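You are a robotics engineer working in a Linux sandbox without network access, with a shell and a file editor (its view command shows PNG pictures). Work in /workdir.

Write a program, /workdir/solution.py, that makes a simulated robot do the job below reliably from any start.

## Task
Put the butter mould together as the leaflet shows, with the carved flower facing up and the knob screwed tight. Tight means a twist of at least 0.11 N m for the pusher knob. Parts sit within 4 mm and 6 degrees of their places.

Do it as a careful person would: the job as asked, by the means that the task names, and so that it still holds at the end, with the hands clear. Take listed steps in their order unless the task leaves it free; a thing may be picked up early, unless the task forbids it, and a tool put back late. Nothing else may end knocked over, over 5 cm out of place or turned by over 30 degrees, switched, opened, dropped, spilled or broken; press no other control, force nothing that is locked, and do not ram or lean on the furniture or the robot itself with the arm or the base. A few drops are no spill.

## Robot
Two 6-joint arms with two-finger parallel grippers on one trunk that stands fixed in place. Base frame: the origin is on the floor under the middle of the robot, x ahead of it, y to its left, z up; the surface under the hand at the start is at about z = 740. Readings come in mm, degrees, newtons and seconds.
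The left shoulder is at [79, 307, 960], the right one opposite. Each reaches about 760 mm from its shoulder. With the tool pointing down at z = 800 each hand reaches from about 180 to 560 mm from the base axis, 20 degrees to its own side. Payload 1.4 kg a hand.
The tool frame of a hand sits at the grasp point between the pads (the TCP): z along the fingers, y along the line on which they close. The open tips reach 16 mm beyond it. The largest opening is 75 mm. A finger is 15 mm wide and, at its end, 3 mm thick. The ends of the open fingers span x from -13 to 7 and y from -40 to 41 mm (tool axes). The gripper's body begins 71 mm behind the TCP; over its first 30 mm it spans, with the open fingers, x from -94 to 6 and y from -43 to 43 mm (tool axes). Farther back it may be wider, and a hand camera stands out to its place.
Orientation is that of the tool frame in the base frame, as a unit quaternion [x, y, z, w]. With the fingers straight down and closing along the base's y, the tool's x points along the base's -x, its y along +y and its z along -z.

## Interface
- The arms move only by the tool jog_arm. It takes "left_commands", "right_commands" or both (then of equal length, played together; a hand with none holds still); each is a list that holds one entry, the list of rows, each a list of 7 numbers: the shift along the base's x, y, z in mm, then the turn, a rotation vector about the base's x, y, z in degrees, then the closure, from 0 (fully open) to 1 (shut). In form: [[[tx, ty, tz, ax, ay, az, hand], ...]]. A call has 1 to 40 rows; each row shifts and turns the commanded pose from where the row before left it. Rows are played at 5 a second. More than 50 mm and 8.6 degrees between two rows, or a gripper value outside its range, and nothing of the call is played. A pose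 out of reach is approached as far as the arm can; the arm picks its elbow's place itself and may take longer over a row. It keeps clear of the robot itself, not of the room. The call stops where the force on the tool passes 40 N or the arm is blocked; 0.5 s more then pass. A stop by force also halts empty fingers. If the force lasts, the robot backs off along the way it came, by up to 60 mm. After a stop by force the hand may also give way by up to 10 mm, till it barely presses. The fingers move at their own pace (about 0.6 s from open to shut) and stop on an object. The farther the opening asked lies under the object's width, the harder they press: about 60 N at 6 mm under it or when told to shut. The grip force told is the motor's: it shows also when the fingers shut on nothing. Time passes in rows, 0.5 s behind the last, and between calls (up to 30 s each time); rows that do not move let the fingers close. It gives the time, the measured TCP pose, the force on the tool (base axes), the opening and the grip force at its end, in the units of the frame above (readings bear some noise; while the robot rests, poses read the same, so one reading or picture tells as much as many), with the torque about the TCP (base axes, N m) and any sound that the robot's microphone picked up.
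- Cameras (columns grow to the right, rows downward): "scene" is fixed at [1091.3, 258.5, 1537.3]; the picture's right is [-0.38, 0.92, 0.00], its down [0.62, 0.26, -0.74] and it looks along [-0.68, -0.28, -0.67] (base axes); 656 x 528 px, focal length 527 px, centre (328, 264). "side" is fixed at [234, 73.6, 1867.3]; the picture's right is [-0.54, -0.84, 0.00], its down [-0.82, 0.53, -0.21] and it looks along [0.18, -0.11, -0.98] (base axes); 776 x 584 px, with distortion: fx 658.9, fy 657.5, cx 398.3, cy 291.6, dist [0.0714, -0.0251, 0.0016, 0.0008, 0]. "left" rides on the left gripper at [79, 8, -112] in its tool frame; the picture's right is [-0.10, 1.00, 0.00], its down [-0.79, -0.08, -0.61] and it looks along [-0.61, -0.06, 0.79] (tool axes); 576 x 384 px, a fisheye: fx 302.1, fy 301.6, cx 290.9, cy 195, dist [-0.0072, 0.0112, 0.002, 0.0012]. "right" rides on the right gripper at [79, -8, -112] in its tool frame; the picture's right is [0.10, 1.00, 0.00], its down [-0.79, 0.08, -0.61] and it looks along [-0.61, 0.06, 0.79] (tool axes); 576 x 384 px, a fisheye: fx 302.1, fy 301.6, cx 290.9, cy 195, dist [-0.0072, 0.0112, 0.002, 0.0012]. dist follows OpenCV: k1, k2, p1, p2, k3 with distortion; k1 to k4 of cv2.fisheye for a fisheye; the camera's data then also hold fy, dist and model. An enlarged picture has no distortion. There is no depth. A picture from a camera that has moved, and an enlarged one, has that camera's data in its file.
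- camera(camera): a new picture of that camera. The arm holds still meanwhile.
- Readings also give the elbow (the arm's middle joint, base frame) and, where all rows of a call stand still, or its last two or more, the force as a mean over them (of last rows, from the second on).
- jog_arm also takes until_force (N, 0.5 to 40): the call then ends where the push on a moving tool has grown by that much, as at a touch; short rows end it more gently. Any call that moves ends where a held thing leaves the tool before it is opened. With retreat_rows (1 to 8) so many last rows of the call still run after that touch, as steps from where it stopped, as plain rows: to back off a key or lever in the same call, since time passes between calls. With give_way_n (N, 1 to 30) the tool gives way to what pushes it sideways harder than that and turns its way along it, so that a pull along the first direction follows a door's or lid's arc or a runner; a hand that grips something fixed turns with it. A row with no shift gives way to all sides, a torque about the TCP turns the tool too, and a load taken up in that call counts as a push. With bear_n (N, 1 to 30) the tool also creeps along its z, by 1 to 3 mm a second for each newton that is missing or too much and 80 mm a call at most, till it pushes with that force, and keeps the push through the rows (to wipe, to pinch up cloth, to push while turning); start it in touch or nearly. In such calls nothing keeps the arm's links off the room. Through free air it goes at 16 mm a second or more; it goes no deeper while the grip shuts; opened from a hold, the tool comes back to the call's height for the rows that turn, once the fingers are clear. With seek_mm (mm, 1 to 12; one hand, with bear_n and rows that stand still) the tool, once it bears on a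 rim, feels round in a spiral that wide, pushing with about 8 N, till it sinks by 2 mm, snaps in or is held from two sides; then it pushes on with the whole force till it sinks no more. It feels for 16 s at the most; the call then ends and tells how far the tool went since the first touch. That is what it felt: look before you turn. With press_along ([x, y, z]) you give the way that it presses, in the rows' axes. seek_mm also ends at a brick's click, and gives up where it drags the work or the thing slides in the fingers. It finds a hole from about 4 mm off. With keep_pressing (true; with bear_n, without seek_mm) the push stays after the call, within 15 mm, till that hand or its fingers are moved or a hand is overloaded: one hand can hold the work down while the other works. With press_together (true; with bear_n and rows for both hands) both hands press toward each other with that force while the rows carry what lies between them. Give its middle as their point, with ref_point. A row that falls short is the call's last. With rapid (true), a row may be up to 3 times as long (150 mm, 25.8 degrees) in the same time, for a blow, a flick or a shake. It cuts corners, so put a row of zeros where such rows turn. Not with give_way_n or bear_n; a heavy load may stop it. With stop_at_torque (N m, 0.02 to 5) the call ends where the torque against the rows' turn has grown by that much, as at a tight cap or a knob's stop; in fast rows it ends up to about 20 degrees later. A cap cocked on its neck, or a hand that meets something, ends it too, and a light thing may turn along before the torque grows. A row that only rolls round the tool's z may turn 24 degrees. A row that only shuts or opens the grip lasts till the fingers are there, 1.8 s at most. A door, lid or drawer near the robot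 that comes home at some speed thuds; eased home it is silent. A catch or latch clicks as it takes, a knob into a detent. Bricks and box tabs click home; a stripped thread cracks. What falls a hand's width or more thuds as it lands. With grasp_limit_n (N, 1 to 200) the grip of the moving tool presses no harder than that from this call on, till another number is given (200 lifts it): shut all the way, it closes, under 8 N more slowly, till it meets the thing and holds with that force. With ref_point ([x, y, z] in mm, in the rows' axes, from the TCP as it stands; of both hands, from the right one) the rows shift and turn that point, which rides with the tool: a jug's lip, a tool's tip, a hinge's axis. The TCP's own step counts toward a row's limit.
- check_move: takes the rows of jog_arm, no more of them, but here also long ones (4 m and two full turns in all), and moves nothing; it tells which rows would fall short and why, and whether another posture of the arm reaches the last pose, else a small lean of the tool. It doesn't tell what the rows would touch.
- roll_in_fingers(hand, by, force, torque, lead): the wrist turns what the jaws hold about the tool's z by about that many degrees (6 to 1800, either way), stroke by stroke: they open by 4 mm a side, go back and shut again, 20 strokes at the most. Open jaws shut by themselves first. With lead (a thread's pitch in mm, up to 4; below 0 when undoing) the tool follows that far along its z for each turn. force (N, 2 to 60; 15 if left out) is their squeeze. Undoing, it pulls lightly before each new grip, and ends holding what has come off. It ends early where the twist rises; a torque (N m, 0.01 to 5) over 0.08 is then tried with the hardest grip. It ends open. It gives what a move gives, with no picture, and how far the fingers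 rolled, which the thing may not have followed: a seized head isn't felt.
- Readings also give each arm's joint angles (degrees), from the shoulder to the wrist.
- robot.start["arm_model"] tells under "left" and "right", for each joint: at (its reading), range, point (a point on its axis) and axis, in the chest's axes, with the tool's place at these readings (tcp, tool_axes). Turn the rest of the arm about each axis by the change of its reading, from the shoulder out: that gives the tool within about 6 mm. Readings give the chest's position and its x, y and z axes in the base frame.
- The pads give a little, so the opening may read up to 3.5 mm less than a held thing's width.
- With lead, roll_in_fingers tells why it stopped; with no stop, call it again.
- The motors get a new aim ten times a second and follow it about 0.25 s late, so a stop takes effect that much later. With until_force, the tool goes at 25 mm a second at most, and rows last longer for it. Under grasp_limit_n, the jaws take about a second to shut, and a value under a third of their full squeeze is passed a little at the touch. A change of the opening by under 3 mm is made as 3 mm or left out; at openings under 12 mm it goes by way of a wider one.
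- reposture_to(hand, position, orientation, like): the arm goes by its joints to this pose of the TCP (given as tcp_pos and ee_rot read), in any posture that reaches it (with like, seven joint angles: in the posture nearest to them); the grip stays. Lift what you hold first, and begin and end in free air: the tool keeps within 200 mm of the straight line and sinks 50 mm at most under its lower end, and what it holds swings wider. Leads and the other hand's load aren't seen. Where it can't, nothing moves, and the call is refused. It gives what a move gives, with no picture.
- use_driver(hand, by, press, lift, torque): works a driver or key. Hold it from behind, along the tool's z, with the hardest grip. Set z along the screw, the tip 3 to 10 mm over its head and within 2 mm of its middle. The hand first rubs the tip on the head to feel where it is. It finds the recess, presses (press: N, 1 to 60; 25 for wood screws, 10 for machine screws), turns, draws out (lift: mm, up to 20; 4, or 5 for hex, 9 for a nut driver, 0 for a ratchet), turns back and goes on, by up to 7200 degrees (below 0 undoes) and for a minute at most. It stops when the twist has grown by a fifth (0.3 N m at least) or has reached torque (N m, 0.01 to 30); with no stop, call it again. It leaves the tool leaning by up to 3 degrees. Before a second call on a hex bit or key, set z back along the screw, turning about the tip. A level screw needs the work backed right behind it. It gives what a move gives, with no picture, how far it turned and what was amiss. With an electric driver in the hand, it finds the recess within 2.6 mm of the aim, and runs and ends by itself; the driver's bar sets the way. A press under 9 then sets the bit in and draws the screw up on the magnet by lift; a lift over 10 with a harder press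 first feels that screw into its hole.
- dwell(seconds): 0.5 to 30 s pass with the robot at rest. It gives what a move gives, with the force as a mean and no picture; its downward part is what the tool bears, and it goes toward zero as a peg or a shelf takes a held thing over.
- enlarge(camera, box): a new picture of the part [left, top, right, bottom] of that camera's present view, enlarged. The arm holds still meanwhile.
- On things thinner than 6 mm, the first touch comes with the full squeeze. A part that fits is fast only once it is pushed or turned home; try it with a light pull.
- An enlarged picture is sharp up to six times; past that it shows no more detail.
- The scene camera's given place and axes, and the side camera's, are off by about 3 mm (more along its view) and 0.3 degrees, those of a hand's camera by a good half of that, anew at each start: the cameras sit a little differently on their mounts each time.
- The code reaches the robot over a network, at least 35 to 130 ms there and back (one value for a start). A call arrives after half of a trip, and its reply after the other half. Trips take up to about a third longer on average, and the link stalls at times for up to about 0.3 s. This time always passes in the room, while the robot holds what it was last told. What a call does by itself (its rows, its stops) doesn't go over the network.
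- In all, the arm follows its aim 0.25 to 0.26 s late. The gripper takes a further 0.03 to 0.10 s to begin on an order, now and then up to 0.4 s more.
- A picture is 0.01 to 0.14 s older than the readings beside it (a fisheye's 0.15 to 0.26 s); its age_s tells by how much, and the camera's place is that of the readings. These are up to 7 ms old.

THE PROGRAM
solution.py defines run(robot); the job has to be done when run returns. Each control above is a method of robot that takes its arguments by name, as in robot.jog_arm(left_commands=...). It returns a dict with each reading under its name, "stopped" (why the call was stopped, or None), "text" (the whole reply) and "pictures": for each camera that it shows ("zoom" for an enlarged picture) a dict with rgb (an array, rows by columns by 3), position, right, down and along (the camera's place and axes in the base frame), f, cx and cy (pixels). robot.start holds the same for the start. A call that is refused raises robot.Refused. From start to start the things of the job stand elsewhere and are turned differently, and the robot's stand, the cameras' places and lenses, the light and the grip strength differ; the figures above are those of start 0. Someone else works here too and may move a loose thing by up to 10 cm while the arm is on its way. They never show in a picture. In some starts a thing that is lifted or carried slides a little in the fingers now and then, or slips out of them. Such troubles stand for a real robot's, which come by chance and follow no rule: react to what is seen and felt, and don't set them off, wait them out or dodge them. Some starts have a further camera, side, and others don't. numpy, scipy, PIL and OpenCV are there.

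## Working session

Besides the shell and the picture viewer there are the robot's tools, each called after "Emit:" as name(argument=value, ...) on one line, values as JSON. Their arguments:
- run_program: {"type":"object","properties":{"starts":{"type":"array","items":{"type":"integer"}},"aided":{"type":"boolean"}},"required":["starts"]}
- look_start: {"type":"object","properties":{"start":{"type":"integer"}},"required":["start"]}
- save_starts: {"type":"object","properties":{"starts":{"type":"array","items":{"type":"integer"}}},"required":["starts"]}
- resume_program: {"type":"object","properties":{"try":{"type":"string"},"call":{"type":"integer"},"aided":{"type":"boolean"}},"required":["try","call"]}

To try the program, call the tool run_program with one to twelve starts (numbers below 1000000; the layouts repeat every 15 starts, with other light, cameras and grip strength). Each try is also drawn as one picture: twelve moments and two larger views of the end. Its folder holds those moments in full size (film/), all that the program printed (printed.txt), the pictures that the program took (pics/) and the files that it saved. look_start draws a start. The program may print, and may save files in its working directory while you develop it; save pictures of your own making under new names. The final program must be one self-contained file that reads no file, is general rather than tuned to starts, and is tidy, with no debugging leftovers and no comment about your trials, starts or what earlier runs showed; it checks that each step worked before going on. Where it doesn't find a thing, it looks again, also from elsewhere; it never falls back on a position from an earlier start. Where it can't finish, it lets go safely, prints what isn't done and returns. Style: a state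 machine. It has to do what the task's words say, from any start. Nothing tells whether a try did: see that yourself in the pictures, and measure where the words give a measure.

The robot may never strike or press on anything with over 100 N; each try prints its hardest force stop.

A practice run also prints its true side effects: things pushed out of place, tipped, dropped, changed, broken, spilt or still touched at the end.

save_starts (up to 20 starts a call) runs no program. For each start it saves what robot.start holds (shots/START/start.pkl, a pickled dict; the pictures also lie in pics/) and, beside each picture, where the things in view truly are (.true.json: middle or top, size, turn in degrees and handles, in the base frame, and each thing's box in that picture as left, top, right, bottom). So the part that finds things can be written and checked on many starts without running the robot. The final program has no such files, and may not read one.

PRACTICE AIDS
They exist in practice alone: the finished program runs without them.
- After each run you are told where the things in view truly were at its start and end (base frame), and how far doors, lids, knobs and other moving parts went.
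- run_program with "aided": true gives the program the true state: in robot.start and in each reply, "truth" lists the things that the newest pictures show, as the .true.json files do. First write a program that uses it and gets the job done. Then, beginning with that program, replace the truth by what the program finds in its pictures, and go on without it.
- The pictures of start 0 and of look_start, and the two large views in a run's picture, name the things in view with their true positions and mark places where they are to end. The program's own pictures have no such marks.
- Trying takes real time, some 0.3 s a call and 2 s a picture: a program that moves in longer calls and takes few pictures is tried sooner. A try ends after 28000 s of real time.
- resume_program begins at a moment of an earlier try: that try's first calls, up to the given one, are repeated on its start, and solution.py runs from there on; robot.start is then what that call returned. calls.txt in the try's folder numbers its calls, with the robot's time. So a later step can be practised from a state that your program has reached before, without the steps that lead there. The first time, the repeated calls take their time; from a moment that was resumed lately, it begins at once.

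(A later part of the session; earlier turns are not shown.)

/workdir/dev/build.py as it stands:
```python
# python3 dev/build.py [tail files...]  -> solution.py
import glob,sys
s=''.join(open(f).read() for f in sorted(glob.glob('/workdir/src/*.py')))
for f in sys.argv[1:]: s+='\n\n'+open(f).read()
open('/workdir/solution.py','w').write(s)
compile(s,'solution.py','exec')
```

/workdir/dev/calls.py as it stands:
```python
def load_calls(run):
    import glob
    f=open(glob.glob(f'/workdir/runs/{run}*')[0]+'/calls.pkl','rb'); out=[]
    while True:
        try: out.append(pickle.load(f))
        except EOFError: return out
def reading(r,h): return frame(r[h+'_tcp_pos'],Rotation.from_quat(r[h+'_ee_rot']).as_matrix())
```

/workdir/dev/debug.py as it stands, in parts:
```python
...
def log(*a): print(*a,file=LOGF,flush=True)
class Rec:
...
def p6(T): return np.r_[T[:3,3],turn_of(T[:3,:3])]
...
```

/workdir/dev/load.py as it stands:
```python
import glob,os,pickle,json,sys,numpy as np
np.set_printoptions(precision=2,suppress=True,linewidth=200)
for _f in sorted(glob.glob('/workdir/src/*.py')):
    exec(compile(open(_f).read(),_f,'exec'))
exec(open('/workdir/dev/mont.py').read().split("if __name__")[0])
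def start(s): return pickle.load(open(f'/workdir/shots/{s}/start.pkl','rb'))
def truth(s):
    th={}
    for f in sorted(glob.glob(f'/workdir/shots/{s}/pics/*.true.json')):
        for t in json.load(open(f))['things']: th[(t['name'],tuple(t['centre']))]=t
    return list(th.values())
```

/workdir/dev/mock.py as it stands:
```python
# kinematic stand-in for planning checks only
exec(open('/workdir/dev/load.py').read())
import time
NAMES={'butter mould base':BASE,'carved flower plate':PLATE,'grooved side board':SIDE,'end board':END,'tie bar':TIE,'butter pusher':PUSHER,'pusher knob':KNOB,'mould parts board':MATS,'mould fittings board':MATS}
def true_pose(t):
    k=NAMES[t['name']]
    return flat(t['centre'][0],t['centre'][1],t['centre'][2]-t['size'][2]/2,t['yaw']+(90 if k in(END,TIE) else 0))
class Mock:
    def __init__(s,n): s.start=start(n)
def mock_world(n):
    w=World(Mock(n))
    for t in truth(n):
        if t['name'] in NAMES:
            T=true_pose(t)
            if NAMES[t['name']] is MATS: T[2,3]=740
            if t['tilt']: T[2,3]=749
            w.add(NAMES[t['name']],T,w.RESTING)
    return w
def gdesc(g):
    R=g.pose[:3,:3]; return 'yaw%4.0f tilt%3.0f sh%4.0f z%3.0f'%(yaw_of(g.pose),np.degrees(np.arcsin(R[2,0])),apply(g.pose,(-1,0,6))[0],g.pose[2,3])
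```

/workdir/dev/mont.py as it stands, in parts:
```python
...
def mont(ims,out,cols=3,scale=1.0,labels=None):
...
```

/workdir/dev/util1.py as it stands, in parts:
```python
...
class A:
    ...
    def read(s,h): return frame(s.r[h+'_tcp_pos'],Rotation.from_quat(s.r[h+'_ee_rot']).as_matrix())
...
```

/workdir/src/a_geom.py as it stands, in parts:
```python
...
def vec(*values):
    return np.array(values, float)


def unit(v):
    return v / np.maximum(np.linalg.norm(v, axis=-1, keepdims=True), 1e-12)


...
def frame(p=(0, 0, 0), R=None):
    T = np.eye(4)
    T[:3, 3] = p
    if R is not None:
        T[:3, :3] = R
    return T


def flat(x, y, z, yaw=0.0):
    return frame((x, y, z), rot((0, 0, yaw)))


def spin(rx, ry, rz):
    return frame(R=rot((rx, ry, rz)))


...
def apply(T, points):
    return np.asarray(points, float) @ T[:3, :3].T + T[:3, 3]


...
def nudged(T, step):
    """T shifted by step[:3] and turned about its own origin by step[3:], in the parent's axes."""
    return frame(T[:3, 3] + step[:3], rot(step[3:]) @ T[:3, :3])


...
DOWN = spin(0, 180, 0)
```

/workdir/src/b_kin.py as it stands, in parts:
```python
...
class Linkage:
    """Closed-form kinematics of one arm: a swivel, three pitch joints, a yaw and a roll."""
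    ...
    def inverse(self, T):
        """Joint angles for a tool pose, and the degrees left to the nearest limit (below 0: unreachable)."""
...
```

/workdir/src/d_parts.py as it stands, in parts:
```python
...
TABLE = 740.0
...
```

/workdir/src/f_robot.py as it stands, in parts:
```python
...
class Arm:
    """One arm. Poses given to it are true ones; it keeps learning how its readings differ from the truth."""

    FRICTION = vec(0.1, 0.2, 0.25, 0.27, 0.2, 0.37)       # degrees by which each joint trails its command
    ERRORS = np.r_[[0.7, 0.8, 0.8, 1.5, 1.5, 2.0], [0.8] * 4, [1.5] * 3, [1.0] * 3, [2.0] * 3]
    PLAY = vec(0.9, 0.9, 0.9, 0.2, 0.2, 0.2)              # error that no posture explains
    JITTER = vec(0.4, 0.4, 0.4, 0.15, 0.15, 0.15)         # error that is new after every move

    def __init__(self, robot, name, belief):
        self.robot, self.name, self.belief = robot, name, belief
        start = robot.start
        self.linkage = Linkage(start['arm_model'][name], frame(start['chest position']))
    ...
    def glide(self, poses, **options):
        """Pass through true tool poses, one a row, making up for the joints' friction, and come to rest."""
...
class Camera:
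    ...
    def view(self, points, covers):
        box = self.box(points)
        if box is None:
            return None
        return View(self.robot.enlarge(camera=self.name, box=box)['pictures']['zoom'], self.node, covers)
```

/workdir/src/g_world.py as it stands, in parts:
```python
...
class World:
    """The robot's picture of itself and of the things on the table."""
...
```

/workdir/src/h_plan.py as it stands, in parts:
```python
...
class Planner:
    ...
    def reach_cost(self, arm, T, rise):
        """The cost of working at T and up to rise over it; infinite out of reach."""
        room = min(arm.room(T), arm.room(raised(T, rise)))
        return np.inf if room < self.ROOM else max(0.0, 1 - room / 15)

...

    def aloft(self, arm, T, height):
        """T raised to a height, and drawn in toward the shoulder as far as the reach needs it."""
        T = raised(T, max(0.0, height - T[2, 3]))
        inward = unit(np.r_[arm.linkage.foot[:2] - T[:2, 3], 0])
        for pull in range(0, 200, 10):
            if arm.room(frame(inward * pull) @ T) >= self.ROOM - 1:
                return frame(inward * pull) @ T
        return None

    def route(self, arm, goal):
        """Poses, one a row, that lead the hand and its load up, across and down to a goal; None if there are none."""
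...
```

```bash
cd /workdir && cat > tmp/t.py <<'EOF'
exec(open('/workdir/dev/mock.py').read()); exec(open('/workdir/dev/calls.py').read())
for run in ('008_start0','008_start1','008_start2'):
    C=load_calls(run); st=C[0][2]
    for h in('left','right'):
        L=Linkage(st['arm_model'][h],frame(st['chest position'])); cmd=reading(st,h); D=[]
        for n,(name,kw,r) in enumerate(C[1:]):
            q0=L.inverse(cmd)[0]
            for row in kw[h+'_commands'][0]: cmd=nudged(cmd,np.array(row[:6]))
            q=L.inverse(cmd)[0]; D.append(np.r_[q,q-q0,q-L.inverse(reading(r,h))[0]])
        D=np.array(D).reshape(8,12,18)
        print(run,h)
        for p in D:
            big=p[[1,2,3,4,5,6,10]]; out=[]
            for j in range(6):
                A=np.c_[np.ones(7),np.sign(big[:,6+j])]; c=np.linalg.lstsq(A,big[:,12+j],rcond=None)[0]
                out.append('%5.2f %4.2f (%.2f)'%(c[0],c[1],np.std(A@c-big[:,12+j])))
            if run[-1]=='0' or h=='right': print('  el%3.0f'%p[0,2],' | '.join(out),'creep',np.abs(p[11,12:]-p[10,12:]).max().round(2))
        if run[-1]=='0' and h=='right':
            for k in (1,3): print(D[k][:,6:])
EOF
python3 tmp/t.py
```

```text
008_start0 left
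  el 97 -0.10 0.08 (0.06) |  0.21 -0.00 (0.10) | -0.35 0.11 (0.17) |  0.21 0.26 (0.17) | -0.06 0.32 (0.07) | -0.20 0.19 (0.18) creep 0.05
  el 70 -0.07 0.01 (0.12) |  0.02 0.26 (0.19) | -0.24 0.27 (0.18) |  0.08 0.28 (0.11) | -0.05 0.38 (0.18) | -0.13 0.19 (0.14) creep 0.24
  el 14  1.57 0.21 (0.43) |  8.94 0.27 (1.33) | -19.61 0.18 (1.88) |  9.98 0.77 (0.81) | -0.08 0.46 (0.47) | -14.45 0.49 (0.42) creep 0.47
  el 14  1.17 0.00 (0.12) |  8.41 0.09 (0.70) | -21.26 -0.14 (1.41) | 10.69 0.74 (0.34) |  0.14 0.26 (0.18) | -12.66 0.35 (0.09) creep 0.02
  el 28  1.09 -0.01 (0.11) |  4.33 -0.23 (0.60) | -12.54 -0.11 (1.37) |  5.89 0.78 (0.56) |  0.53 0.22 (0.12) | -12.89 0.27 (0.09) creep 0.38
  el 14  1.02 0.03 (0.06) |  8.44 0.12 (0.47) | -20.56 -0.02 (1.04) |  9.93 0.57 (0.54) |  0.73 0.17 (0.10) | -13.00 0.30 (0.10) creep 1.25
  el 35 -0.92 0.09 (0.06) |  5.33 0.10 (0.63) | -14.93 0.65 (1.09) | 15.88 -0.32 (0.72) | -1.93 0.36 (0.11) | -3.54 0.28 (0.12) creep 0.22
  el105  2.68 0.03 (0.09) | -5.97 0.14 (0.18) | -0.05 0.11 (0.19) |  4.47 0.15 (0.15) |  6.29 0.40 (0.08) |  1.78 0.12 (0.09) creep 0.0
008_start0 right
  el 97 -0.01 0.13 (0.07) |  0.04 0.16 (0.08) | -0.07 0.01 (0.09) |  0.06 0.15 (0.10) | -0.02 0.31 (0.13) | -0.05 0.31 (0.10) creep 0.01
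  el 70 -0.05 0.01 (0.06) | -0.10 0.26 (0.15) |  0.06 0.19 (0.30) |  0.03 0.22 (0.29) | -0.09 0.21 (0.10) |  0.03 0.26 (0.13) creep 0.02
  el 14 -1.32 0.44 (0.71) |  9.66 0.16 (0.76) | -17.78 0.71 (1.25) |  9.09 1.14 (1.21) |  0.45 0.56 (0.69) | 14.61 0.63 (0.70) creep 1.24
  el 14  1.09 0.05 (0.05) |  8.05 -0.17 (0.48) | -16.45 -0.09 (1.11) |  9.62 -0.23 (0.55) |  4.50 0.20 (0.13) | 16.98 0.28 (0.11) creep 1.16
  el 28  1.05 0.06 (0.11) |  4.64 0.01 (0.47) | -10.04 0.25 (1.13) |  6.58 0.05 (0.61) |  4.84 0.12 (0.17) | 16.90 0.25 (0.11) creep 0.02
  el 14  1.08 0.02 (0.04) |  8.85 0.26 (0.90) | -19.34 1.28 (1.66) | 11.24 0.87 (0.73) |  5.12 0.24 (0.09) | 16.82 0.29 (0.10) creep 1.49
  el 35  4.38 0.13 (0.13) |  2.88 -0.20 (0.92) | -3.49 0.69 (1.91) |  9.81 0.23 (1.11) |  7.59 0.30 (0.15) |  8.07 0.33 (0.18) creep 0.02
  el105 -2.96 0.12 (0.12) | -3.87 0.33 (0.20) |  0.83 -0.05 (0.18) |  7.09 0.19 (0.28) | -11.06 0.34 (0.23) |  0.94 0.18 (0.25) creep 0.02
[[  2.56  24.43 -28.2    6.7   -2.65 -38.47   0.    -0.17   0.27   0.08  -0.32  -0.3 ]
 [  1.99  -1.99  -2.03   2.01   1.99   1.99  -0.02  -0.44   0.32  -0.06   0.09   0.48]
 [ -2.01   2.01   1.97  -1.99  -2.01  -2.01   0.02   0.05   0.06   0.04  -0.22  -0.17]
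 [ -1.51   1.52  -1.53  -1.48   1.49  -1.51  -0.03   0.29  -0.48   0.16   0.16  -0.1 ]
 [  1.49  -1.49   1.47  -1.48  -1.51   1.49   0.01  -0.34   0.03  -0.33  -0.14   0.34]
 [  1.19  -1.18  -1.23   1.22   1.19  -1.21  -0.06  -0.22  -0.09   0.28   0.12  -0.3 ]
 [ -1.01  -0.98  -1.03   1.02  -1.01   0.99  -0.19  -0.19  -0.27   0.51  -0.43   0.08]
 [ -0.51   0.51   0.47   0.52   0.49   0.49  -0.05   0.09   0.12   0.17   0.07   0.18]
 [ -0.31   0.31   0.27   0.32   0.29   0.29  -0.19  -0.14   0.33   0.01  -0.09   0.25]
 [ -0.21   0.21   0.17   0.21   0.19   0.19  -0.03   0.09  -0.03   0.13   0.23   0.39]
 [  2.49  -2.49   2.47  -2.48  -2.51  -2.51  -0.07  -0.61   0.68  -0.65  -0.44  -0.34]
 [ -0.01   0.01  -0.03   0.02  -0.01  -0.01  -0.06  -0.62   0.7   -0.66  -0.44  -0.33]]
[[  2.4    3.15  -2.08  -6.74  -2.26 -40.43   1.17   8.59 -17.9   10.07   4.18  16.47]
 [  1.99   0.52   1.01   0.46   2.    -2.01   1.19   8.34 -16.52   9.54   4.59  16.76]
 [ -2.01  -2.48  -1.01  -2.5   -2.01   1.99   1.13   7.57 -15.76   8.91   4.48  17.35]
 [ -1.51   0.76   0.     0.73  -1.5    1.49   1.     7.53 -15.03   8.93   4.4   17.17]
 [  1.49  -0.77   0.    -0.73   1.5    1.49   1.14   9.08 -18.85  10.8    4.82  17.41]
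 [ -1.21   0.61   0.     0.59  -1.2   -1.21   1.04   8.   -16.24   9.46   4.19  16.62]
 [  0.99  -1.49   0.     0.49  -1.01  -1.01   1.09   8.02 -16.86   9.67   4.27  16.74]
 [ -0.51   0.74   0.     0.76   0.5   -0.51   1.03   9.17 -18.47  10.55   4.61  16.61]
 [ -0.31   0.44   0.     0.45   0.3   -0.31   1.07   8.43 -17.4    9.93   4.95  16.72]
 [ -0.21   0.29   0.     0.3    0.2    0.19   1.06   8.66 -17.54  10.11   4.78  16.89]
 [ -2.51   0.36   1.87   0.27  -2.5    2.49   1.     7.65 -15.96   9.34   4.13  17.09]
 [ -0.01   0.47  -0.97   0.49  -0.    -0.01   1.     8.24 -17.12   9.91   4.13  17.1 ]]
008_start1 left
008_start1 right
  el 97 -0.04 -0.03 (0.08) | -0.13 0.21 (0.14) |  0.10 -0.01 (0.11) | -0.08 0.16 (0.08) | -0.12 0.25 (0.12) | -0.03 0.37 (0.11) creep 0.11
  el 70 -0.03 0.04 (0.07) |  0.19 0.17 (0.13) | -0.21 0.06 (0.22) |  0.09 0.12 (0.17) | -0.10 0.19 (0.06) | -0.12 0.36 (0.08) creep 0.23
  el 14 -1.27 0.09 (0.13) | 13.70 0.32 (0.57) | -24.25 0.20 (1.41) | 11.80 0.57 (0.67) | -1.37 0.22 (0.21) | 23.12 0.37 (0.15) creep 0.52
  el 14 -1.32 -0.05 (0.07) | 20.04 -0.00 (0.34) | -36.66 0.51 (0.59) | 17.76 0.15 (0.36) | -0.68 0.28 (0.07) | 23.04 0.27 (0.16) creep 0.27
  el 29 -1.29 -0.02 (0.03) | 14.29 0.42 (0.29) | -25.17 0.71 (0.49) | 12.17 -0.08 (0.49) | -1.14 0.27 (0.11) | 23.16 0.32 (0.14) creep 0.12
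  el 14 -1.23 -0.03 (0.06) | 19.46 0.16 (0.42) | -36.55 0.55 (0.73) | 18.32 -0.18 (0.39) | -1.33 0.17 (0.13) | 23.36 0.37 (0.08) creep 0.1
  el 35 -0.26 -0.07 (0.05) | 17.27 0.10 (0.35) | -28.79 0.52 (0.53) | 12.99 0.18 (0.38) |  0.67 0.26 (0.08) | 24.55 0.27 (0.22) creep 0.09
  el105 -1.34 -0.07 (0.13) |  2.12 0.12 (0.14) | -0.52 -0.12 (0.17) | -2.05 0.28 (0.24) | -1.86 0.32 (0.17) | 22.96 0.35 (0.25) creep 0.06
008_start2 left
008_start2 right
  el 97  0.04 0.06 (0.07) | -0.11 0.12 (0.19) | -0.01 0.02 (0.17) | -0.01 0.23 (0.16) |  0.04 0.27 (0.06) |  0.06 0.37 (0.16) creep 0.01
  el 70 -0.04 0.06 (0.08) | -0.37 0.18 (0.09) |  0.44 -0.05 (0.18) | -0.18 0.13 (0.18) | -0.02 0.24 (0.06) | -0.17 0.24 (0.11) creep 0.03
  el 14 -1.64 0.00 (0.08) |  7.85 0.37 (0.37) | -15.67 0.56 (0.70) |  7.99 0.10 (0.54) | -0.72 0.17 (0.16) | 14.68 0.25 (0.12) creep 0.28
  el 15 -1.58 0.07 (0.07) | 12.50 0.43 (0.37) | -24.40 0.98 (0.83) | 12.86 -0.47 (0.37) | -0.27 0.29 (0.09) | 14.77 0.23 (0.20) creep 0.36
  el 28 -1.65 -0.00 (0.07) |  8.55 0.29 (0.35) | -16.63 0.67 (0.38) |  8.55 0.10 (0.47) | -0.83 0.21 (0.07) | 14.78 0.30 (0.11) creep 0.01
  el 15 -1.60 0.00 (0.06) | 12.46 0.61 (0.39) | -24.97 1.17 (0.79) | 13.03 0.03 (0.80) | -1.06 0.29 (0.07) | 14.99 0.19 (0.09) creep 0.32
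  el 35 -0.52 0.33 (0.63) | 11.60 0.29 (1.07) | -20.54 1.28 (1.11) | 10.83 -0.40 (1.15) |  1.24 0.31 (0.62) | 14.47 0.11 (0.66) creep 0.07
  el105 -1.72 0.03 (0.05) |  1.64 0.06 (0.14) | -2.46 0.05 (0.11) |  1.40 0.12 (0.14) | -3.01 0.24 (0.13) | 11.68 0.17 (0.13) creep 0.22
```

```bash
cd /workdir && sed -i 's/FRICTION = vec(0.1, 0.2, 0.25, 0.27, 0.2, 0.37) /FRICTION = vec(0.06, 0.18, 0.14, 0.2, 0.24, 0.33)/' src/f_robot.py && python3 - <<'EOF'
s=open('src/h_plan.py').read()
s=s.replace("return np.inf if room < self.ROOM else max(0.0, 1 - room / 15)","return np.inf if room < self.ROOM else 3 * max(0.0, 1 - room / 18) ** 2")
s=s.replace('''    def aloft(self, arm, T, height):''','''    def outlook(self, arm, point):
        """A tool pose high over the table from which the hand's camera sees a point past the fingers."""
        bearing = np.degrees(np.arctan2(*(point - arm.linkage.foot)[1::-1]))
        options = []
        for tilt in (0, 10, 20, 30):
            for distance in (360, 320):
                T = spin(0, 0, bearing) @ DOWN @ spin(0, -tilt, 0)
                T = frame(point - apply(T, arm.camera.node.value[:3, 3] + distance * unit(vec(-0.22, 0, 1)))) @ T
                if T[2, 3] > TABLE + 165:
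                    options.append((tilt / 20 + (360 - distance) / 80 + self.reach_cost(arm, T, 0), T))
        return min(options, key=lambda pair: pair[0])

    def aloft(self, arm, T, height):''')
open('src/h_plan.py','w').write(s)
EOF
cat > dev/exp3.py <<'EOF'
def run(robot):
    w=World(Rec(robot)); P=Planner(w)
    for a in w.arms:
        s=1 if a.name=='left' else -1
        a.glide(P.route(a,flat(130,s*520,1000,s*70)@DOWN))
    box=lambda x0,x1,y0,y1:np.array([(x,y,z) for x in(x0,x1) for y in(y0,y1) for z in(740,840)],float)
    for c in w.fixed_cameras:
        c.view(box(180,760,-700,480),[])
        for y in(280,-110,-500): c.view(box(200,740,y-250,y+250),[])
    for a,pts in zip(w.arms,([(540,-420,750),(400,-120,750)],[(540,200,750)])):
        for p in pts:
            cost,T=P.outlook(a,vec(*p)); log(cost,p6(T)); a.opening=np.random.choice([20,40,75])
            a.glide(P.route(a,T)); a.camera.view(box(p[0]-160,p[0]+160,p[1]-170,p[1]+170)*(1,1,0)+(0,0,760),[])
        a.camera.view(apply(a.tool.pose,[(7,y,z) for y in(-50,50) for z in(20,-25)]),[])
EOF
python3 dev/build.py dev/debug.py dev/exp3.py
```

```text
(no output)
```

Emit:
run_program(starts=[15,16,17,18,19,20,22,23,25,29], aided=true)

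```text
start 15: the program ran to its end; ended at 18 s after 18 calls; force stops 0; side effects: none; picture: runs/009_start15/film.png
truly, at the start (base frame, mm): butter mould base middle [426.0, -87.0, 790.0], turned -133.0 degrees; carved flower plate middle [424.0, 118.0, 758.0], turned -163.0 degrees; grooved side board middle [507.0, 285.0, 779.0], turned -2.0 degrees; end board middle [381.0, -304.0, 779.0], turned -87.0 degrees; tie bar middle [593.0, -54.0, 747.0], turned 1.0 degrees; grooved side board middle [541.0, 215.0, 779.0], turned -171.0 degrees; end board middle [385.0, -374.0, 779.0], turned -87.0 degrees; tie bar middle [510.0, -361.0, 756.0], turned -94.0 degrees; butter pusher middle [292.0, -460.0, 781.0], turned 128.0 degrees; pusher knob middle [537.0, -519.0, 767.0], turned 47.0 degrees; mould fittings board middle [477.0, -398.0, 750.0], turned -87.0 degrees; yellow t-shirt middle [571.0, 518.0, 772.0], its own corners (two of the hem, then the upper outer ends) [[575.0, 439.0, 741.0], [567.0, 511.0, 741.0], [669.0, 567.0, 741.0], [494.0, 463.0, 741.0]], the middle of its top edge [593.0, 602.0, 745.0], 21% lying open; mould parts board middle [520.0, 215.0, 744.0], turned -90.0 degrees
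truly, at the end (base frame, mm): butter mould base middle [426.0, -87.0, 790.0], turned -133.0 degrees; carved flower plate middle [424.0, 118.0, 758.0], turned -163.0 degrees; grooved side board middle [507.0, 285.0, 779.0], turned -2.0 degrees; end board middle [381.0, -304.0, 779.0], turned -87.0 degrees; tie bar middle [593.0, -54.0, 747.0], turned 1.0 degrees; grooved side board middle [541.0, 215.0, 779.0], turned -171.0 degrees; end board middle [385.0, -374.0, 779.0], turned -87.0 degrees; tie bar middle [510.0, -361.0, 756.0], turned -94.0 degrees; butter pusher middle [292.0, -460.0, 781.0], turned 128.0 degrees; pusher knob middle [537.0, -519.0, 767.0], turned 47.0 degrees; mould parts board middle [520.0, 215.0, 744.0], turned -90.0 degrees; mould fittings board middle [477.0, -398.0, 750.0], turned -87.0 degrees; yellow t-shirt middle [571.0, 518.0, 772.0], its own corners (two of the hem, then the upper outer ends) [[575.0, 439.0, 741.0], [567.0, 511.0, 741.0], [669.0, 567.0, 741.0], [494.0, 463.0, 741.0]], the middle of its top edge [593.0, 602.0, 745.0], 21% lying open; butter mould leaflet middle [787.0, -100.0, 873.0], turned -93.0 degrees
truly, parts that move: citrus press lever turns from 80 (shut) to 0 (open) degrees: 80 at the start, 80 to 80 on the way, 80 at the end

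start 16: the program ran to its end; ended at 18 s after 18 calls; force stops 0; side effects: none; picture: runs/009_start16/film.png
truly, at the start (base frame, mm): butter mould base middle [358.0, -139.0, 790.0], turned 1.0 degrees; carved flower plate middle [468.0, 138.0, 758.0], turned -14.0 degrees; grooved side board middle [488.0, 303.0, 779.0], turned 175.0 degrees; end board middle [430.0, -271.0, 779.0], turned -95.0 degrees; tie bar middle [610.0, -59.0, 747.0], turned 43.0 degrees; grooved side board middle [564.0, 145.0, 779.0], turned -85.0 degrees; end board middle [424.0, -340.0, 779.0], turned -95.0 degrees; tie bar middle [638.0, -344.0, 756.0], turned -10.0 degrees; butter pusher middle [426.0, -482.0, 785.0], turned -58.0 degrees; pusher knob middle [550.0, -329.0, 767.0], turned 163.0 degrees; mould parts board middle [520.0, 217.0, 744.0], turned -92.0 degrees; yellow t-shirt middle [571.0, 518.0, 772.0], its own corners (two of the hem, then the upper outer ends) [[575.0, 439.0, 741.0], [567.0, 511.0, 741.0], [669.0, 567.0, 741.0], [494.0, 463.0, 741.0]], the middle of its top edge [593.0, 602.0, 745.0], 21% lying open; mould fittings board middle [511.0, -378.0, 750.0], turned -95.0 degrees
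truly, at the end (base frame, mm): butter mould base middle [358.0, -139.0, 790.0], turned 1.0 degrees; carved flower plate middle [468.0, 138.0, 758.0], turned -14.0 degrees; grooved side board middle [488.0, 303.0, 779.0], turned 175.0 degrees; end board middle [430.0, -271.0, 779.0], turned -95.0 degrees; tie bar middle [610.0, -59.0, 747.0], turned 43.0 degrees; grooved side board middle [564.0, 145.0, 779.0], turned -85.0 degrees; end board middle [424.0, -340.0, 779.0], turned -95.0 degrees; tie bar middle [638.0, -344.0, 756.0], turned -10.0 degrees; butter pusher middle [426.0, -482.0, 785.0], turned -58.0 degrees; pusher knob middle [550.0, -329.0, 767.0], turned 163.0 degrees; mould parts board middle [520.0, 217.0, 744.0], turned -92.0 degrees; mould fittings board middle [511.0, -378.0, 750.0], turned -95.0 degrees; yellow t-shirt middle [571.0, 518.0, 772.0], its own corners (two of the hem, then the upper outer ends) [[575.0, 439.0, 741.0], [567.0, 511.0, 741.0], [669.0, 567.0, 741.0], [494.0, 463.0, 741.0]], the middle of its top edge [593.0, 602.0, 745.0], 21% lying open
truly, parts that move: citrus press lever turns from 80 (shut) to 0 (open) degrees: 80 at the start, 80 to 80 on the way, 80 at the end

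start 17: the program ran to its end; ended at 18 s after 18 calls; force stops 0; side effects: none; picture: runs/009_start17/film.png
truly, at the start (base frame, mm): butter mould base middle [395.0, -126.0, 790.0], turned 13.0 degrees; carved flower plate middle [488.0, 44.0, 758.0], turned -116.0 degrees; grooved side board middle [535.0, 250.0, 779.0], turned 177.0 degrees; end board middle [458.0, -340.0, 779.0], turned -84.0 degrees; tie bar middle [605.0, -128.0, 747.0], turned 64.0 degrees; grooved side board middle [636.0, 193.0, 779.0], turned -7.0 degrees; end board middle [465.0, -409.0, 779.0], turned -84.0 degrees; tie bar middle [656.0, -365.0, 756.0], turned 92.0 degrees; butter pusher middle [401.0, -523.0, 782.0], turned 127.0 degrees; pusher knob middle [565.0, -575.0, 767.0], turned -67.0 degrees; yellow t-shirt middle [621.0, 468.0, 772.0], its own corners (two of the hem, then the upper outer ends) [[625.0, 389.0, 741.0], [617.0, 461.0, 741.0], [719.0, 517.0, 741.0], [544.0, 413.0, 741.0]], the middle of its top edge [643.0, 552.0, 745.0], 21% lying open; mould parts board middle [570.0, 165.0, 744.0], turned -90.0 degrees; mould fittings board middle [558.0, -430.0, 750.0], turned -84.0 degrees
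truly, at the end (base frame, mm): butter mould base middle [395.0, -126.0, 790.0], turned 13.0 degrees; carved flower plate middle [488.0, 44.0, 758.0], turned -116.0 degrees; grooved side board middle [535.0, 250.0, 779.0], turned 177.0 degrees; end board middle [458.0, -340.0, 779.0], turned -84.0 degrees; tie bar middle [605.0, -128.0, 747.0], turned 64.0 degrees; grooved side board middle [636.0, 193.0, 779.0], turned -7.0 degrees; end board middle [465.0, -409.0, 779.0], turned -84.0 degrees; tie bar middle [656.0, -365.0, 756.0], turned 92.0 degrees; butter pusher middle [401.0, -523.0, 782.0], turned 127.0 degrees; pusher knob middle [565.0, -575.0, 767.0], turned -67.0 degrees; mould parts board middle [570.0, 165.0, 744.0], turned -90.0 degrees; yellow t-shirt middle [621.0, 468.0, 772.0], its own corners (two of the hem, then the upper outer ends) [[625.0, 389.0, 741.0], [617.0, 461.0, 741.0], [719.0, 517.0, 741.0], [544.0, 413.0, 741.0]], the middle of its top edge [643.0, 552.0, 745.0], 21% lying open; mould fittings board middle [558.0, -430.0, 750.0], turned -84.0 degrees

start 18: the program ran to its end; ended at 18 s after 18 calls; force stops 0; side effects: none; picture: runs/009_start18/film.png
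truly, at the start (base frame, mm): butter mould base middle [401.0, -139.0, 790.0], turned -152.0 degrees; carved flower plate middle [472.0, 56.0, 758.0], turned -165.0 degrees; grooved side board middle [554.0, 236.0, 779.0], turned -57.0 degrees; end board middle [467.0, -346.0, 779.0], turned -91.0 degrees; tie bar middle [668.0, -102.0, 747.0], turned 34.0 degrees; grooved side board middle [618.0, 125.0, 779.0], turned 168.0 degrees; end board middle [466.0, -416.0, 779.0], turned -91.0 degrees; tie bar middle [594.0, -437.0, 756.0], turned 90.0 degrees; butter pusher middle [440.0, -504.0, 785.0], turned -158.0 degrees; pusher knob middle [623.0, -521.0, 767.0], turned -24.0 degrees; yellow t-shirt middle [621.0, 468.0, 772.0], its own corners (two of the hem, then the upper outer ends) [[625.0, 389.0, 741.0], [617.0, 461.0, 741.0], [719.0, 517.0, 741.0], [544.0, 413.0, 741.0]], the middle of its top edge [643.0, 552.0, 745.0], 21% lying open; mould parts board middle [549.0, 152.0, 744.0], turned -99.0 degrees; mould fittings board middle [555.0, -448.0, 750.0], turned -91.0 degrees
truly, at the end (base frame, mm): butter mould base middle [401.0, -139.0, 790.0], turned -152.0 degrees; carved flower plate middle [472.0, 56.0, 758.0], turned -165.0 degrees; grooved side board middle [554.0, 236.0, 779.0], turned -57.0 degrees; end board middle [467.0, -346.0, 779.0], turned -91.0 degrees; tie bar middle [668.0, -102.0, 747.0], turned 34.0 degrees; grooved side board middle [618.0, 125.0, 779.0], turned 168.0 degrees; end board middle [466.0, -416.0, 779.0], turned -91.0 degrees; tie bar middle [594.0, -437.0, 756.0], turned 90.0 degrees; butter pusher middle [440.0, -504.0, 785.0], turned -158.0 degrees; pusher knob middle [623.0, -521.0, 767.0], turned -24.0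 degrees; mould parts board middle [549.0, 152.0, 744.0], turned -99.0 degrees; yellow t-shirt middle [621.0, 468.0, 772.0], its own corners (two of the hem, then the upper outer ends) [[625.0, 389.0, 741.0], [617.0, 461.0, 741.0], [719.0, 517.0, 741.0], [544.0, 413.0, 741.0]], the middle of its top edge [643.0, 552.0, 745.0], 21% lying open

start 19: the program ran to its end; ended at 18 s after 18 calls; force stops 0; side effects: none; picture: runs/009_start19/film.png
truly, at the start (base frame, mm): butter mould base middle [371.0, -178.0, 790.0], turned -178.0 degrees; carved flower plate middle [434.0, 5.0, 758.0], turned 92.0 degrees; grooved side board middle [474.0, 189.0, 779.0], turned -180.0 degrees; end board middle [423.0, -390.0, 779.0], turned -88.0 degrees; tie bar middle [550.0, -170.0, 747.0], turned 91.0 degrees; grooved side board middle [555.0, 102.0, 779.0], turned 6.0 degrees; end board middle [426.0, -460.0, 779.0], turned -88.0 degrees; tie bar middle [613.0, -426.0, 756.0], turned -16.0 degrees; butter pusher middle [388.0, -537.0, 785.0], turned -177.0 degrees; pusher knob middle [543.0, -629.0, 767.0], turned 20.0 degrees; yellow t-shirt middle [571.0, 418.0, 772.0], its own corners (two of the hem, then the upper outer ends) [[575.0, 339.0, 741.0], [567.0, 411.0, 741.0], [669.0, 467.0, 741.0], [494.0, 363.0, 741.0]], the middle of its top edge [593.0, 502.0, 745.0], 21% lying open; mould parts board middle [514.0, 106.0, 744.0], turned -87.0 degrees; mould fittings board middle [517.0, -486.0, 750.0], turned -88.0 degrees
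truly, at the end (base frame, mm): butter mould base middle [371.0, -178.0, 790.0], turned -178.0 degrees; carved flower plate middle [434.0, 5.0, 758.0], turned 92.0 degrees; grooved side board middle [474.0, 189.0, 779.0], turned -180.0 degrees; end board middle [423.0, -390.0, 779.0], turned -88.0 degrees; tie bar middle [550.0, -170.0, 747.0], turned 91.0 degrees; grooved side board middle [555.0, 102.0, 779.0], turned 6.0 degrees; end board middle [426.0, -460.0, 779.0], turned -88.0 degrees; tie bar middle [613.0, -426.0, 756.0], turned -16.0 degrees; butter pusher middle [388.0, -537.0, 785.0], turned -177.0 degrees; pusher knob middle [543.0, -629.0, 767.0], turned 20.0 degrees; mould parts board middle [514.0, 106.0, 744.0], turned -87.0 degrees; yellow t-shirt middle [571.0, 418.0, 772.0], its own corners (two of the hem, then the upper outer ends) [[575.0, 339.0, 741.0], [567.0, 411.0, 741.0], [669.0, 467.0, 741.0], [494.0, 363.0, 741.0]], the middle of its top edge [593.0, 502.0, 745.0], 21% lying open

start 20: the program ran to its end; ended at 20 s after 18 calls; force stops 0; side effects: none; picture: runs/009_start20/film.png
truly, at the start (base frame, mm): butter mould base middle [393.0, -108.0, 790.0], turned -154.0 degrees; carved flower plate middle [409.0, 89.0, 758.0], turned 89.0 degrees; grooved side board middle [567.0, 268.0, 779.0], turned -2.0 degrees; end board middle [432.0, -281.0, 779.0], turned -89.0 degrees; tie bar middle [612.0, -259.0, 756.0], turned 32.0 degrees; grooved side board middle [478.0, 206.0, 779.0], turned -8.0 degrees; end board middle [434.0, -351.0, 779.0], turned -89.0 degrees; tie bar middle [585.0, -518.0, 756.0], turned -173.0 degrees; butter pusher middle [424.0, -419.0, 785.0], turned 1.0 degrees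; pusher knob middle [526.0, -488.0, 767.0], turned -137.0 degrees; mould parts board middle [512.0, 193.0, 744.0], turned -96.0 degrees; mould fittings board middle [524.0, -379.0, 750.0], turned -89.0 degrees
truly, at the end (base frame, mm): butter mould base middle [393.0, -108.0, 790.0], turned -154.0 degrees; carved flower plate middle [409.0, 89.0, 758.0], turned 89.0 degrees; grooved side board middle [567.0, 268.0, 779.0], turned -2.0 degrees; end board middle [432.0, -281.0, 779.0], turned -89.0 degrees; tie bar middle [612.0, -259.0, 756.0], turned 32.0 degrees; grooved side board middle [478.0, 206.0, 779.0], turned -8.0 degrees; end board middle [434.0, -351.0, 779.0], turned -89.0 degrees; tie bar middle [585.0, -518.0, 756.0], turned -173.0 degrees; butter pusher middle [424.0, -419.0, 785.0], turned 1.0 degrees; pusher knob middle [526.0, -488.0, 767.0], turned -137.0 degrees; mould parts board middle [512.0, 193.0, 744.0], turned -96.0 degrees; mould fittings board middle [524.0, -379.0, 750.0], turned -89.0 degrees; yellow t-shirt middle [571.0, 518.0, 772.0], its own corners (two of the hem, then the upper outer ends) [[575.0, 439.0, 741.0], [567.0, 511.0, 741.0], [669.0, 567.0, 741.0], [494.0, 463.0, 741.0]], the middle of its top edge [593.0, 602.0, 745.0], 21% lying open; butter mould leaflet middle [797.0, -55.0, 873.0], turned -90.0 degrees
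truly, parts that move: citrus press lever turns from 80 (shut) to 0 (open) degrees: 80 at the start, 80 to 80 on the way, 80 at the end

start 22: the program ran to its end; ended at 19 s after 18 calls; force stops 0; side effects: none; picture: runs/009_start22/film.png
truly, at the start (base frame, mm): butter mould base middle [395.0, -190.0, 790.0], turned 118.0 degrees; carved flower plate middle [356.0, 9.0, 756.0], turned -139.0 degrees; grooved side board middle [485.0, 200.0, 779.0], turned 177.0 degrees; end board middle [426.0, -380.0, 779.0], turned -92.0 degrees; tie bar middle [634.0, -249.0, 747.0], turned 148.0 degrees; grooved side board middle [555.0, 152.0, 779.0], turned 1.0 degrees; end board middle [423.0, -450.0, 779.0], turned -92.0 degrees; tie bar middle [607.0, -425.0, 756.0], turned 0.0 degrees; butter pusher middle [407.0, -556.0, 785.0], turned 85.0 degrees; pusher knob middle [582.0, -562.0, 767.0], turned 120.0 degrees; yellow t-shirt middle [571.0, 418.0, 772.0], its own corners (two of the hem, then the upper outer ends) [[575.0, 339.0, 741.0], [567.0, 411.0, 741.0], [669.0, 467.0, 741.0], [494.0, 363.0, 741.0]], the middle of its top edge [593.0, 502.0, 745.0], 21% lying open; mould parts board middle [520.0, 115.0, 744.0], turned -90.0 degrees; mould fittings board middle [512.0, -484.0, 750.0], turned -92.0 degrees
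truly, at the end (base frame, mm): butter mould base middle [395.0, -190.0, 790.0], turned 118.0 degrees; carved flower plate middle [356.0, 9.0, 756.0], turned -139.0 degrees; grooved side board middle [485.0, 200.0, 779.0], turned 177.0 degrees; end board middle [426.0, -380.0, 779.0], turned -92.0 degrees; tie bar middle [634.0, -249.0, 747.0], turned 148.0 degrees; grooved side board middle [555.0, 152.0, 779.0], turned 1.0 degrees; end board middle [423.0, -450.0, 779.0], turned -92.0 degrees; tie bar middle [607.0, -425.0, 756.0], turned 0.0 degrees; butter pusher middle [407.0, -556.0, 785.0], turned 85.0 degrees; pusher knob middle [582.0, -562.0, 767.0], turned 120.0 degrees; mould parts board middle [520.0, 115.0, 744.0], turned -90.0 degrees; yellow t-shirt middle [571.0, 418.0, 772.0], its own corners (two of the hem, then the upper outer ends) [[575.0, 339.0, 741.0], [567.0, 411.0, 741.0], [669.0, 467.0, 741.0], [494.0, 363.0, 741.0]], the middle of its top edge [593.0, 502.0, 745.0], 21% lying open

start 23: the program ran to its end; ended at 18 s after 18 calls; force stops 0; side effects: none; picture: runs/009_start23/film.png
truly, at the start (base frame, mm): butter mould base middle [335.0, -204.0, 790.0], turned 15.0 degrees; carved flower plate middle [429.0, -24.0, 758.0], turned -117.0 degrees; grooved side board middle [478.0, 182.0, 779.0], turned 175.0 degrees; end board middle [415.0, -392.0, 779.0], turned -86.0 degrees; tie bar middle [514.0, -368.0, 756.0], turned 16.0 degrees; grooved side board middle [576.0, 54.0, 779.0], turned -97.0 degrees; end board middle [420.0, -462.0, 779.0], turned -86.0 degrees; tie bar middle [621.0, -543.0, 756.0], turned 89.0 degrees; butter pusher middle [337.0, -554.0, 782.0], turned 156.0 degrees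; pusher knob middle [597.0, -406.0, 767.0], turned -84.0 degrees; yellow t-shirt middle [571.0, 418.0, 772.0], its own corners (two of the hem, then the upper outer ends) [[575.0, 339.0, 741.0], [567.0, 411.0, 741.0], [669.0, 467.0, 741.0], [494.0, 363.0, 741.0]], the middle of its top edge [593.0, 502.0, 745.0], 21% lying open; mould parts board middle [510.0, 96.0, 744.0], turned -92.0 degrees; mould fittings board middle [512.0, -486.0, 750.0], turned -86.0 degrees
truly, at the end (base frame, mm): butter mould base middle [335.0, -204.0, 790.0], turned 15.0 degrees; carved flower plate middle [429.0, -24.0, 758.0], turned -117.0 degrees; grooved side board middle [478.0, 182.0, 779.0], turned 175.0 degrees; end board middle [415.0, -392.0, 779.0], turned -86.0 degrees; tie bar middle [514.0, -368.0, 756.0], turned 16.0 degrees; grooved side board middle [576.0, 54.0, 779.0], turned -97.0 degrees; end board middle [420.0, -462.0, 779.0], turned -86.0 degrees; tie bar middle [621.0, -543.0, 756.0], turned 89.0 degrees; butter pusher middle [337.0, -554.0, 782.0], turned 156.0 degrees; pusher knob middle [597.0, -406.0, 767.0], turned -84.0 degrees; mould parts board middle [510.0, 96.0, 744.0], turned -92.0 degrees; yellow t-shirt middle [571.0, 418.0, 772.0], its own corners (two of the hem, then the upper outer ends) [[575.0, 339.0, 741.0], [567.0, 411.0, 741.0], [669.0, 467.0, 741.0], [494.0, 363.0, 741.0]], the middle of its top edge [593.0, 502.0, 745.0], 21% lying open

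start 25: the program ran to its end; ended at 19 s after 18 calls; force stops 0; side effects: none; picture: runs/009_start25/film.png
truly, at the start (base frame, mm): butter mould base middle [351.0, -179.0, 790.0], turned 89.0 degrees; carved flower plate middle [497.0, 66.0, 758.0], turned -164.0 degrees; grooved side board middle [556.0, 246.0, 779.0], turned 159.0 degrees; end board middle [479.0, -360.0, 779.0], turned -92.0 degrees; tie bar middle [640.0, -315.0, 756.0], turned 152.0 degrees; grooved side board middle [533.0, 174.0, 779.0], turned -5.0 degrees; end board middle [477.0, -430.0, 779.0], turned -92.0 degrees; tie bar middle [564.0, -497.0, 756.0], turned -45.0 degrees; butter pusher middle [441.0, -533.0, 785.0], turned -54.0 degrees; pusher knob middle [661.0, -544.0, 767.0], turned -74.0 degrees; mould parts board middle [567.0, 162.0, 744.0], turned -93.0 degrees
truly, at the end (base frame, mm): butter mould base middle [351.0, -179.0, 790.0], turned 89.0 degrees; carved flower plate middle [497.0, 66.0, 758.0], turned -164.0 degrees; grooved side board middle [556.0, 246.0, 779.0], turned 159.0 degrees; end board middle [479.0, -360.0, 779.0], turned -92.0 degrees; tie bar middle [640.0, -315.0, 756.0], turned 152.0 degrees; grooved side board middle [533.0, 174.0, 779.0], turned -5.0 degrees; end board middle [477.0, -430.0, 779.0], turned -92.0 degrees; tie bar middle [564.0, -497.0, 756.0], turned -45.0 degrees; butter pusher middle [441.0, -533.0, 785.0], turned -54.0 degrees; pusher knob middle [661.0, -544.0, 767.0], turned -74.0 degrees; mould parts board middle [567.0, 162.0, 744.0], turned -93.0 degrees; yellow t-shirt middle [621.0, 468.0, 772.0], its own corners (two of the hem, then the upper outer ends) [[625.0, 389.0, 741.0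], [617.0, 461.0, 741.0], [719.0, 517.0, 741.0], [544.0, 413.0, 741.0]], the middle of its top edge [643.0, 552.0, 745.0], 21% lying open

start 29: the program ran to its end; ended at 19 s after 18 calls; force stops 0; side effects: none; picture: runs/009_start29/film.png
truly, at the start (base frame, mm): butter mould base middle [415.0, -98.0, 790.0], turned -150.0 degrees; carved flower plate middle [469.0, 109.0, 758.0], turned 88.0 degrees; grooved side board middle [581.0, 264.0, 779.0], turned -158.0 degrees; end board middle [530.0, -275.0, 779.0], turned -90.0 degrees; tie bar middle [623.0, -219.0, 755.0], turned 30.0 degrees; grooved side board middle [644.0, 210.0, 779.0], turned -175.0 degrees; end board middle [530.0, -345.0, 779.0], turned -90.0 degrees; tie bar middle [718.0, -330.0, 756.0], turned 171.0 degrees; butter pusher middle [447.0, -459.0, 782.0], turned 26.0 degrees; pusher knob middle [636.0, -463.0, 767.0], turned -99.0 degrees; mould parts board middle [600.0, 217.0, 744.0], turned -86.0 degrees; yellow t-shirt middle [671.0, 518.0, 772.0], its own corners (two of the hem, then the upper outer ends) [[675.0, 439.0, 741.0], [667.0, 511.0, 741.0], [769.0, 567.0, 741.0], [594.0, 463.0, 741.0]], the middle of its top edge [693.0, 602.0, 745.0], 21% lying open
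truly, at the end (base frame, mm): butter mould base middle [415.0, -98.0, 790.0], turned -150.0 degrees; carved flower plate middle [469.0, 109.0, 758.0], turned 88.0 degrees; grooved side board middle [581.0, 264.0, 779.0], turned -158.0 degrees; end board middle [530.0, -275.0, 779.0], turned -90.0 degrees; tie bar middle [623.0, -219.0, 755.0], turned 30.0 degrees; grooved side board middle [644.0, 210.0, 779.0], turned -175.0 degrees; end board middle [530.0, -345.0, 779.0], turned -90.0 degrees; tie bar middle [718.0, -330.0, 756.0], turned 171.0 degrees; butter pusher middle [447.0, -459.0, 782.0], turned 26.0 degrees; pusher knob middle [636.0, -463.0, 767.0], turned -99.0 degrees; mould parts board middle [600.0, 217.0, 744.0], turned -86.0 degrees; mould fittings board middle [620.0, -375.0, 750.0], turned -90.0 degrees; yellow t-shirt middle [671.0, 518.0, 772.0], its own corners (two of the hem, then the upper outer ends) [[675.0, 439.0, 741.0], [667.0, 511.0, 741.0], [769.0, 567.0, 741.0], [594.0, 463.0, 741.0]], the middle of its top edge [693.0, 602.0, 745.0], 21% lying open
```

```bash
cd /workdir && cat > tmp/t.py <<'EOF'
exec(open('/workdir/dev/mock.py').read()); exec(open('/workdir/dev/calls.py').read())
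ims=[]
for run in ('009_start17','009_start25'):
    C=load_calls(run)
    ims+=[r['pictures']['zoom']['rgb'][...,::-1] for n,kw,r in C if n=='enlarge'][:12]
mont([cv2.resize(i,(400,330),interpolation=cv2.INTER_AREA) for i in ims],'tmp/m.png',4)
EOF
python3 tmp/t.py
```

```text
(no output)
```

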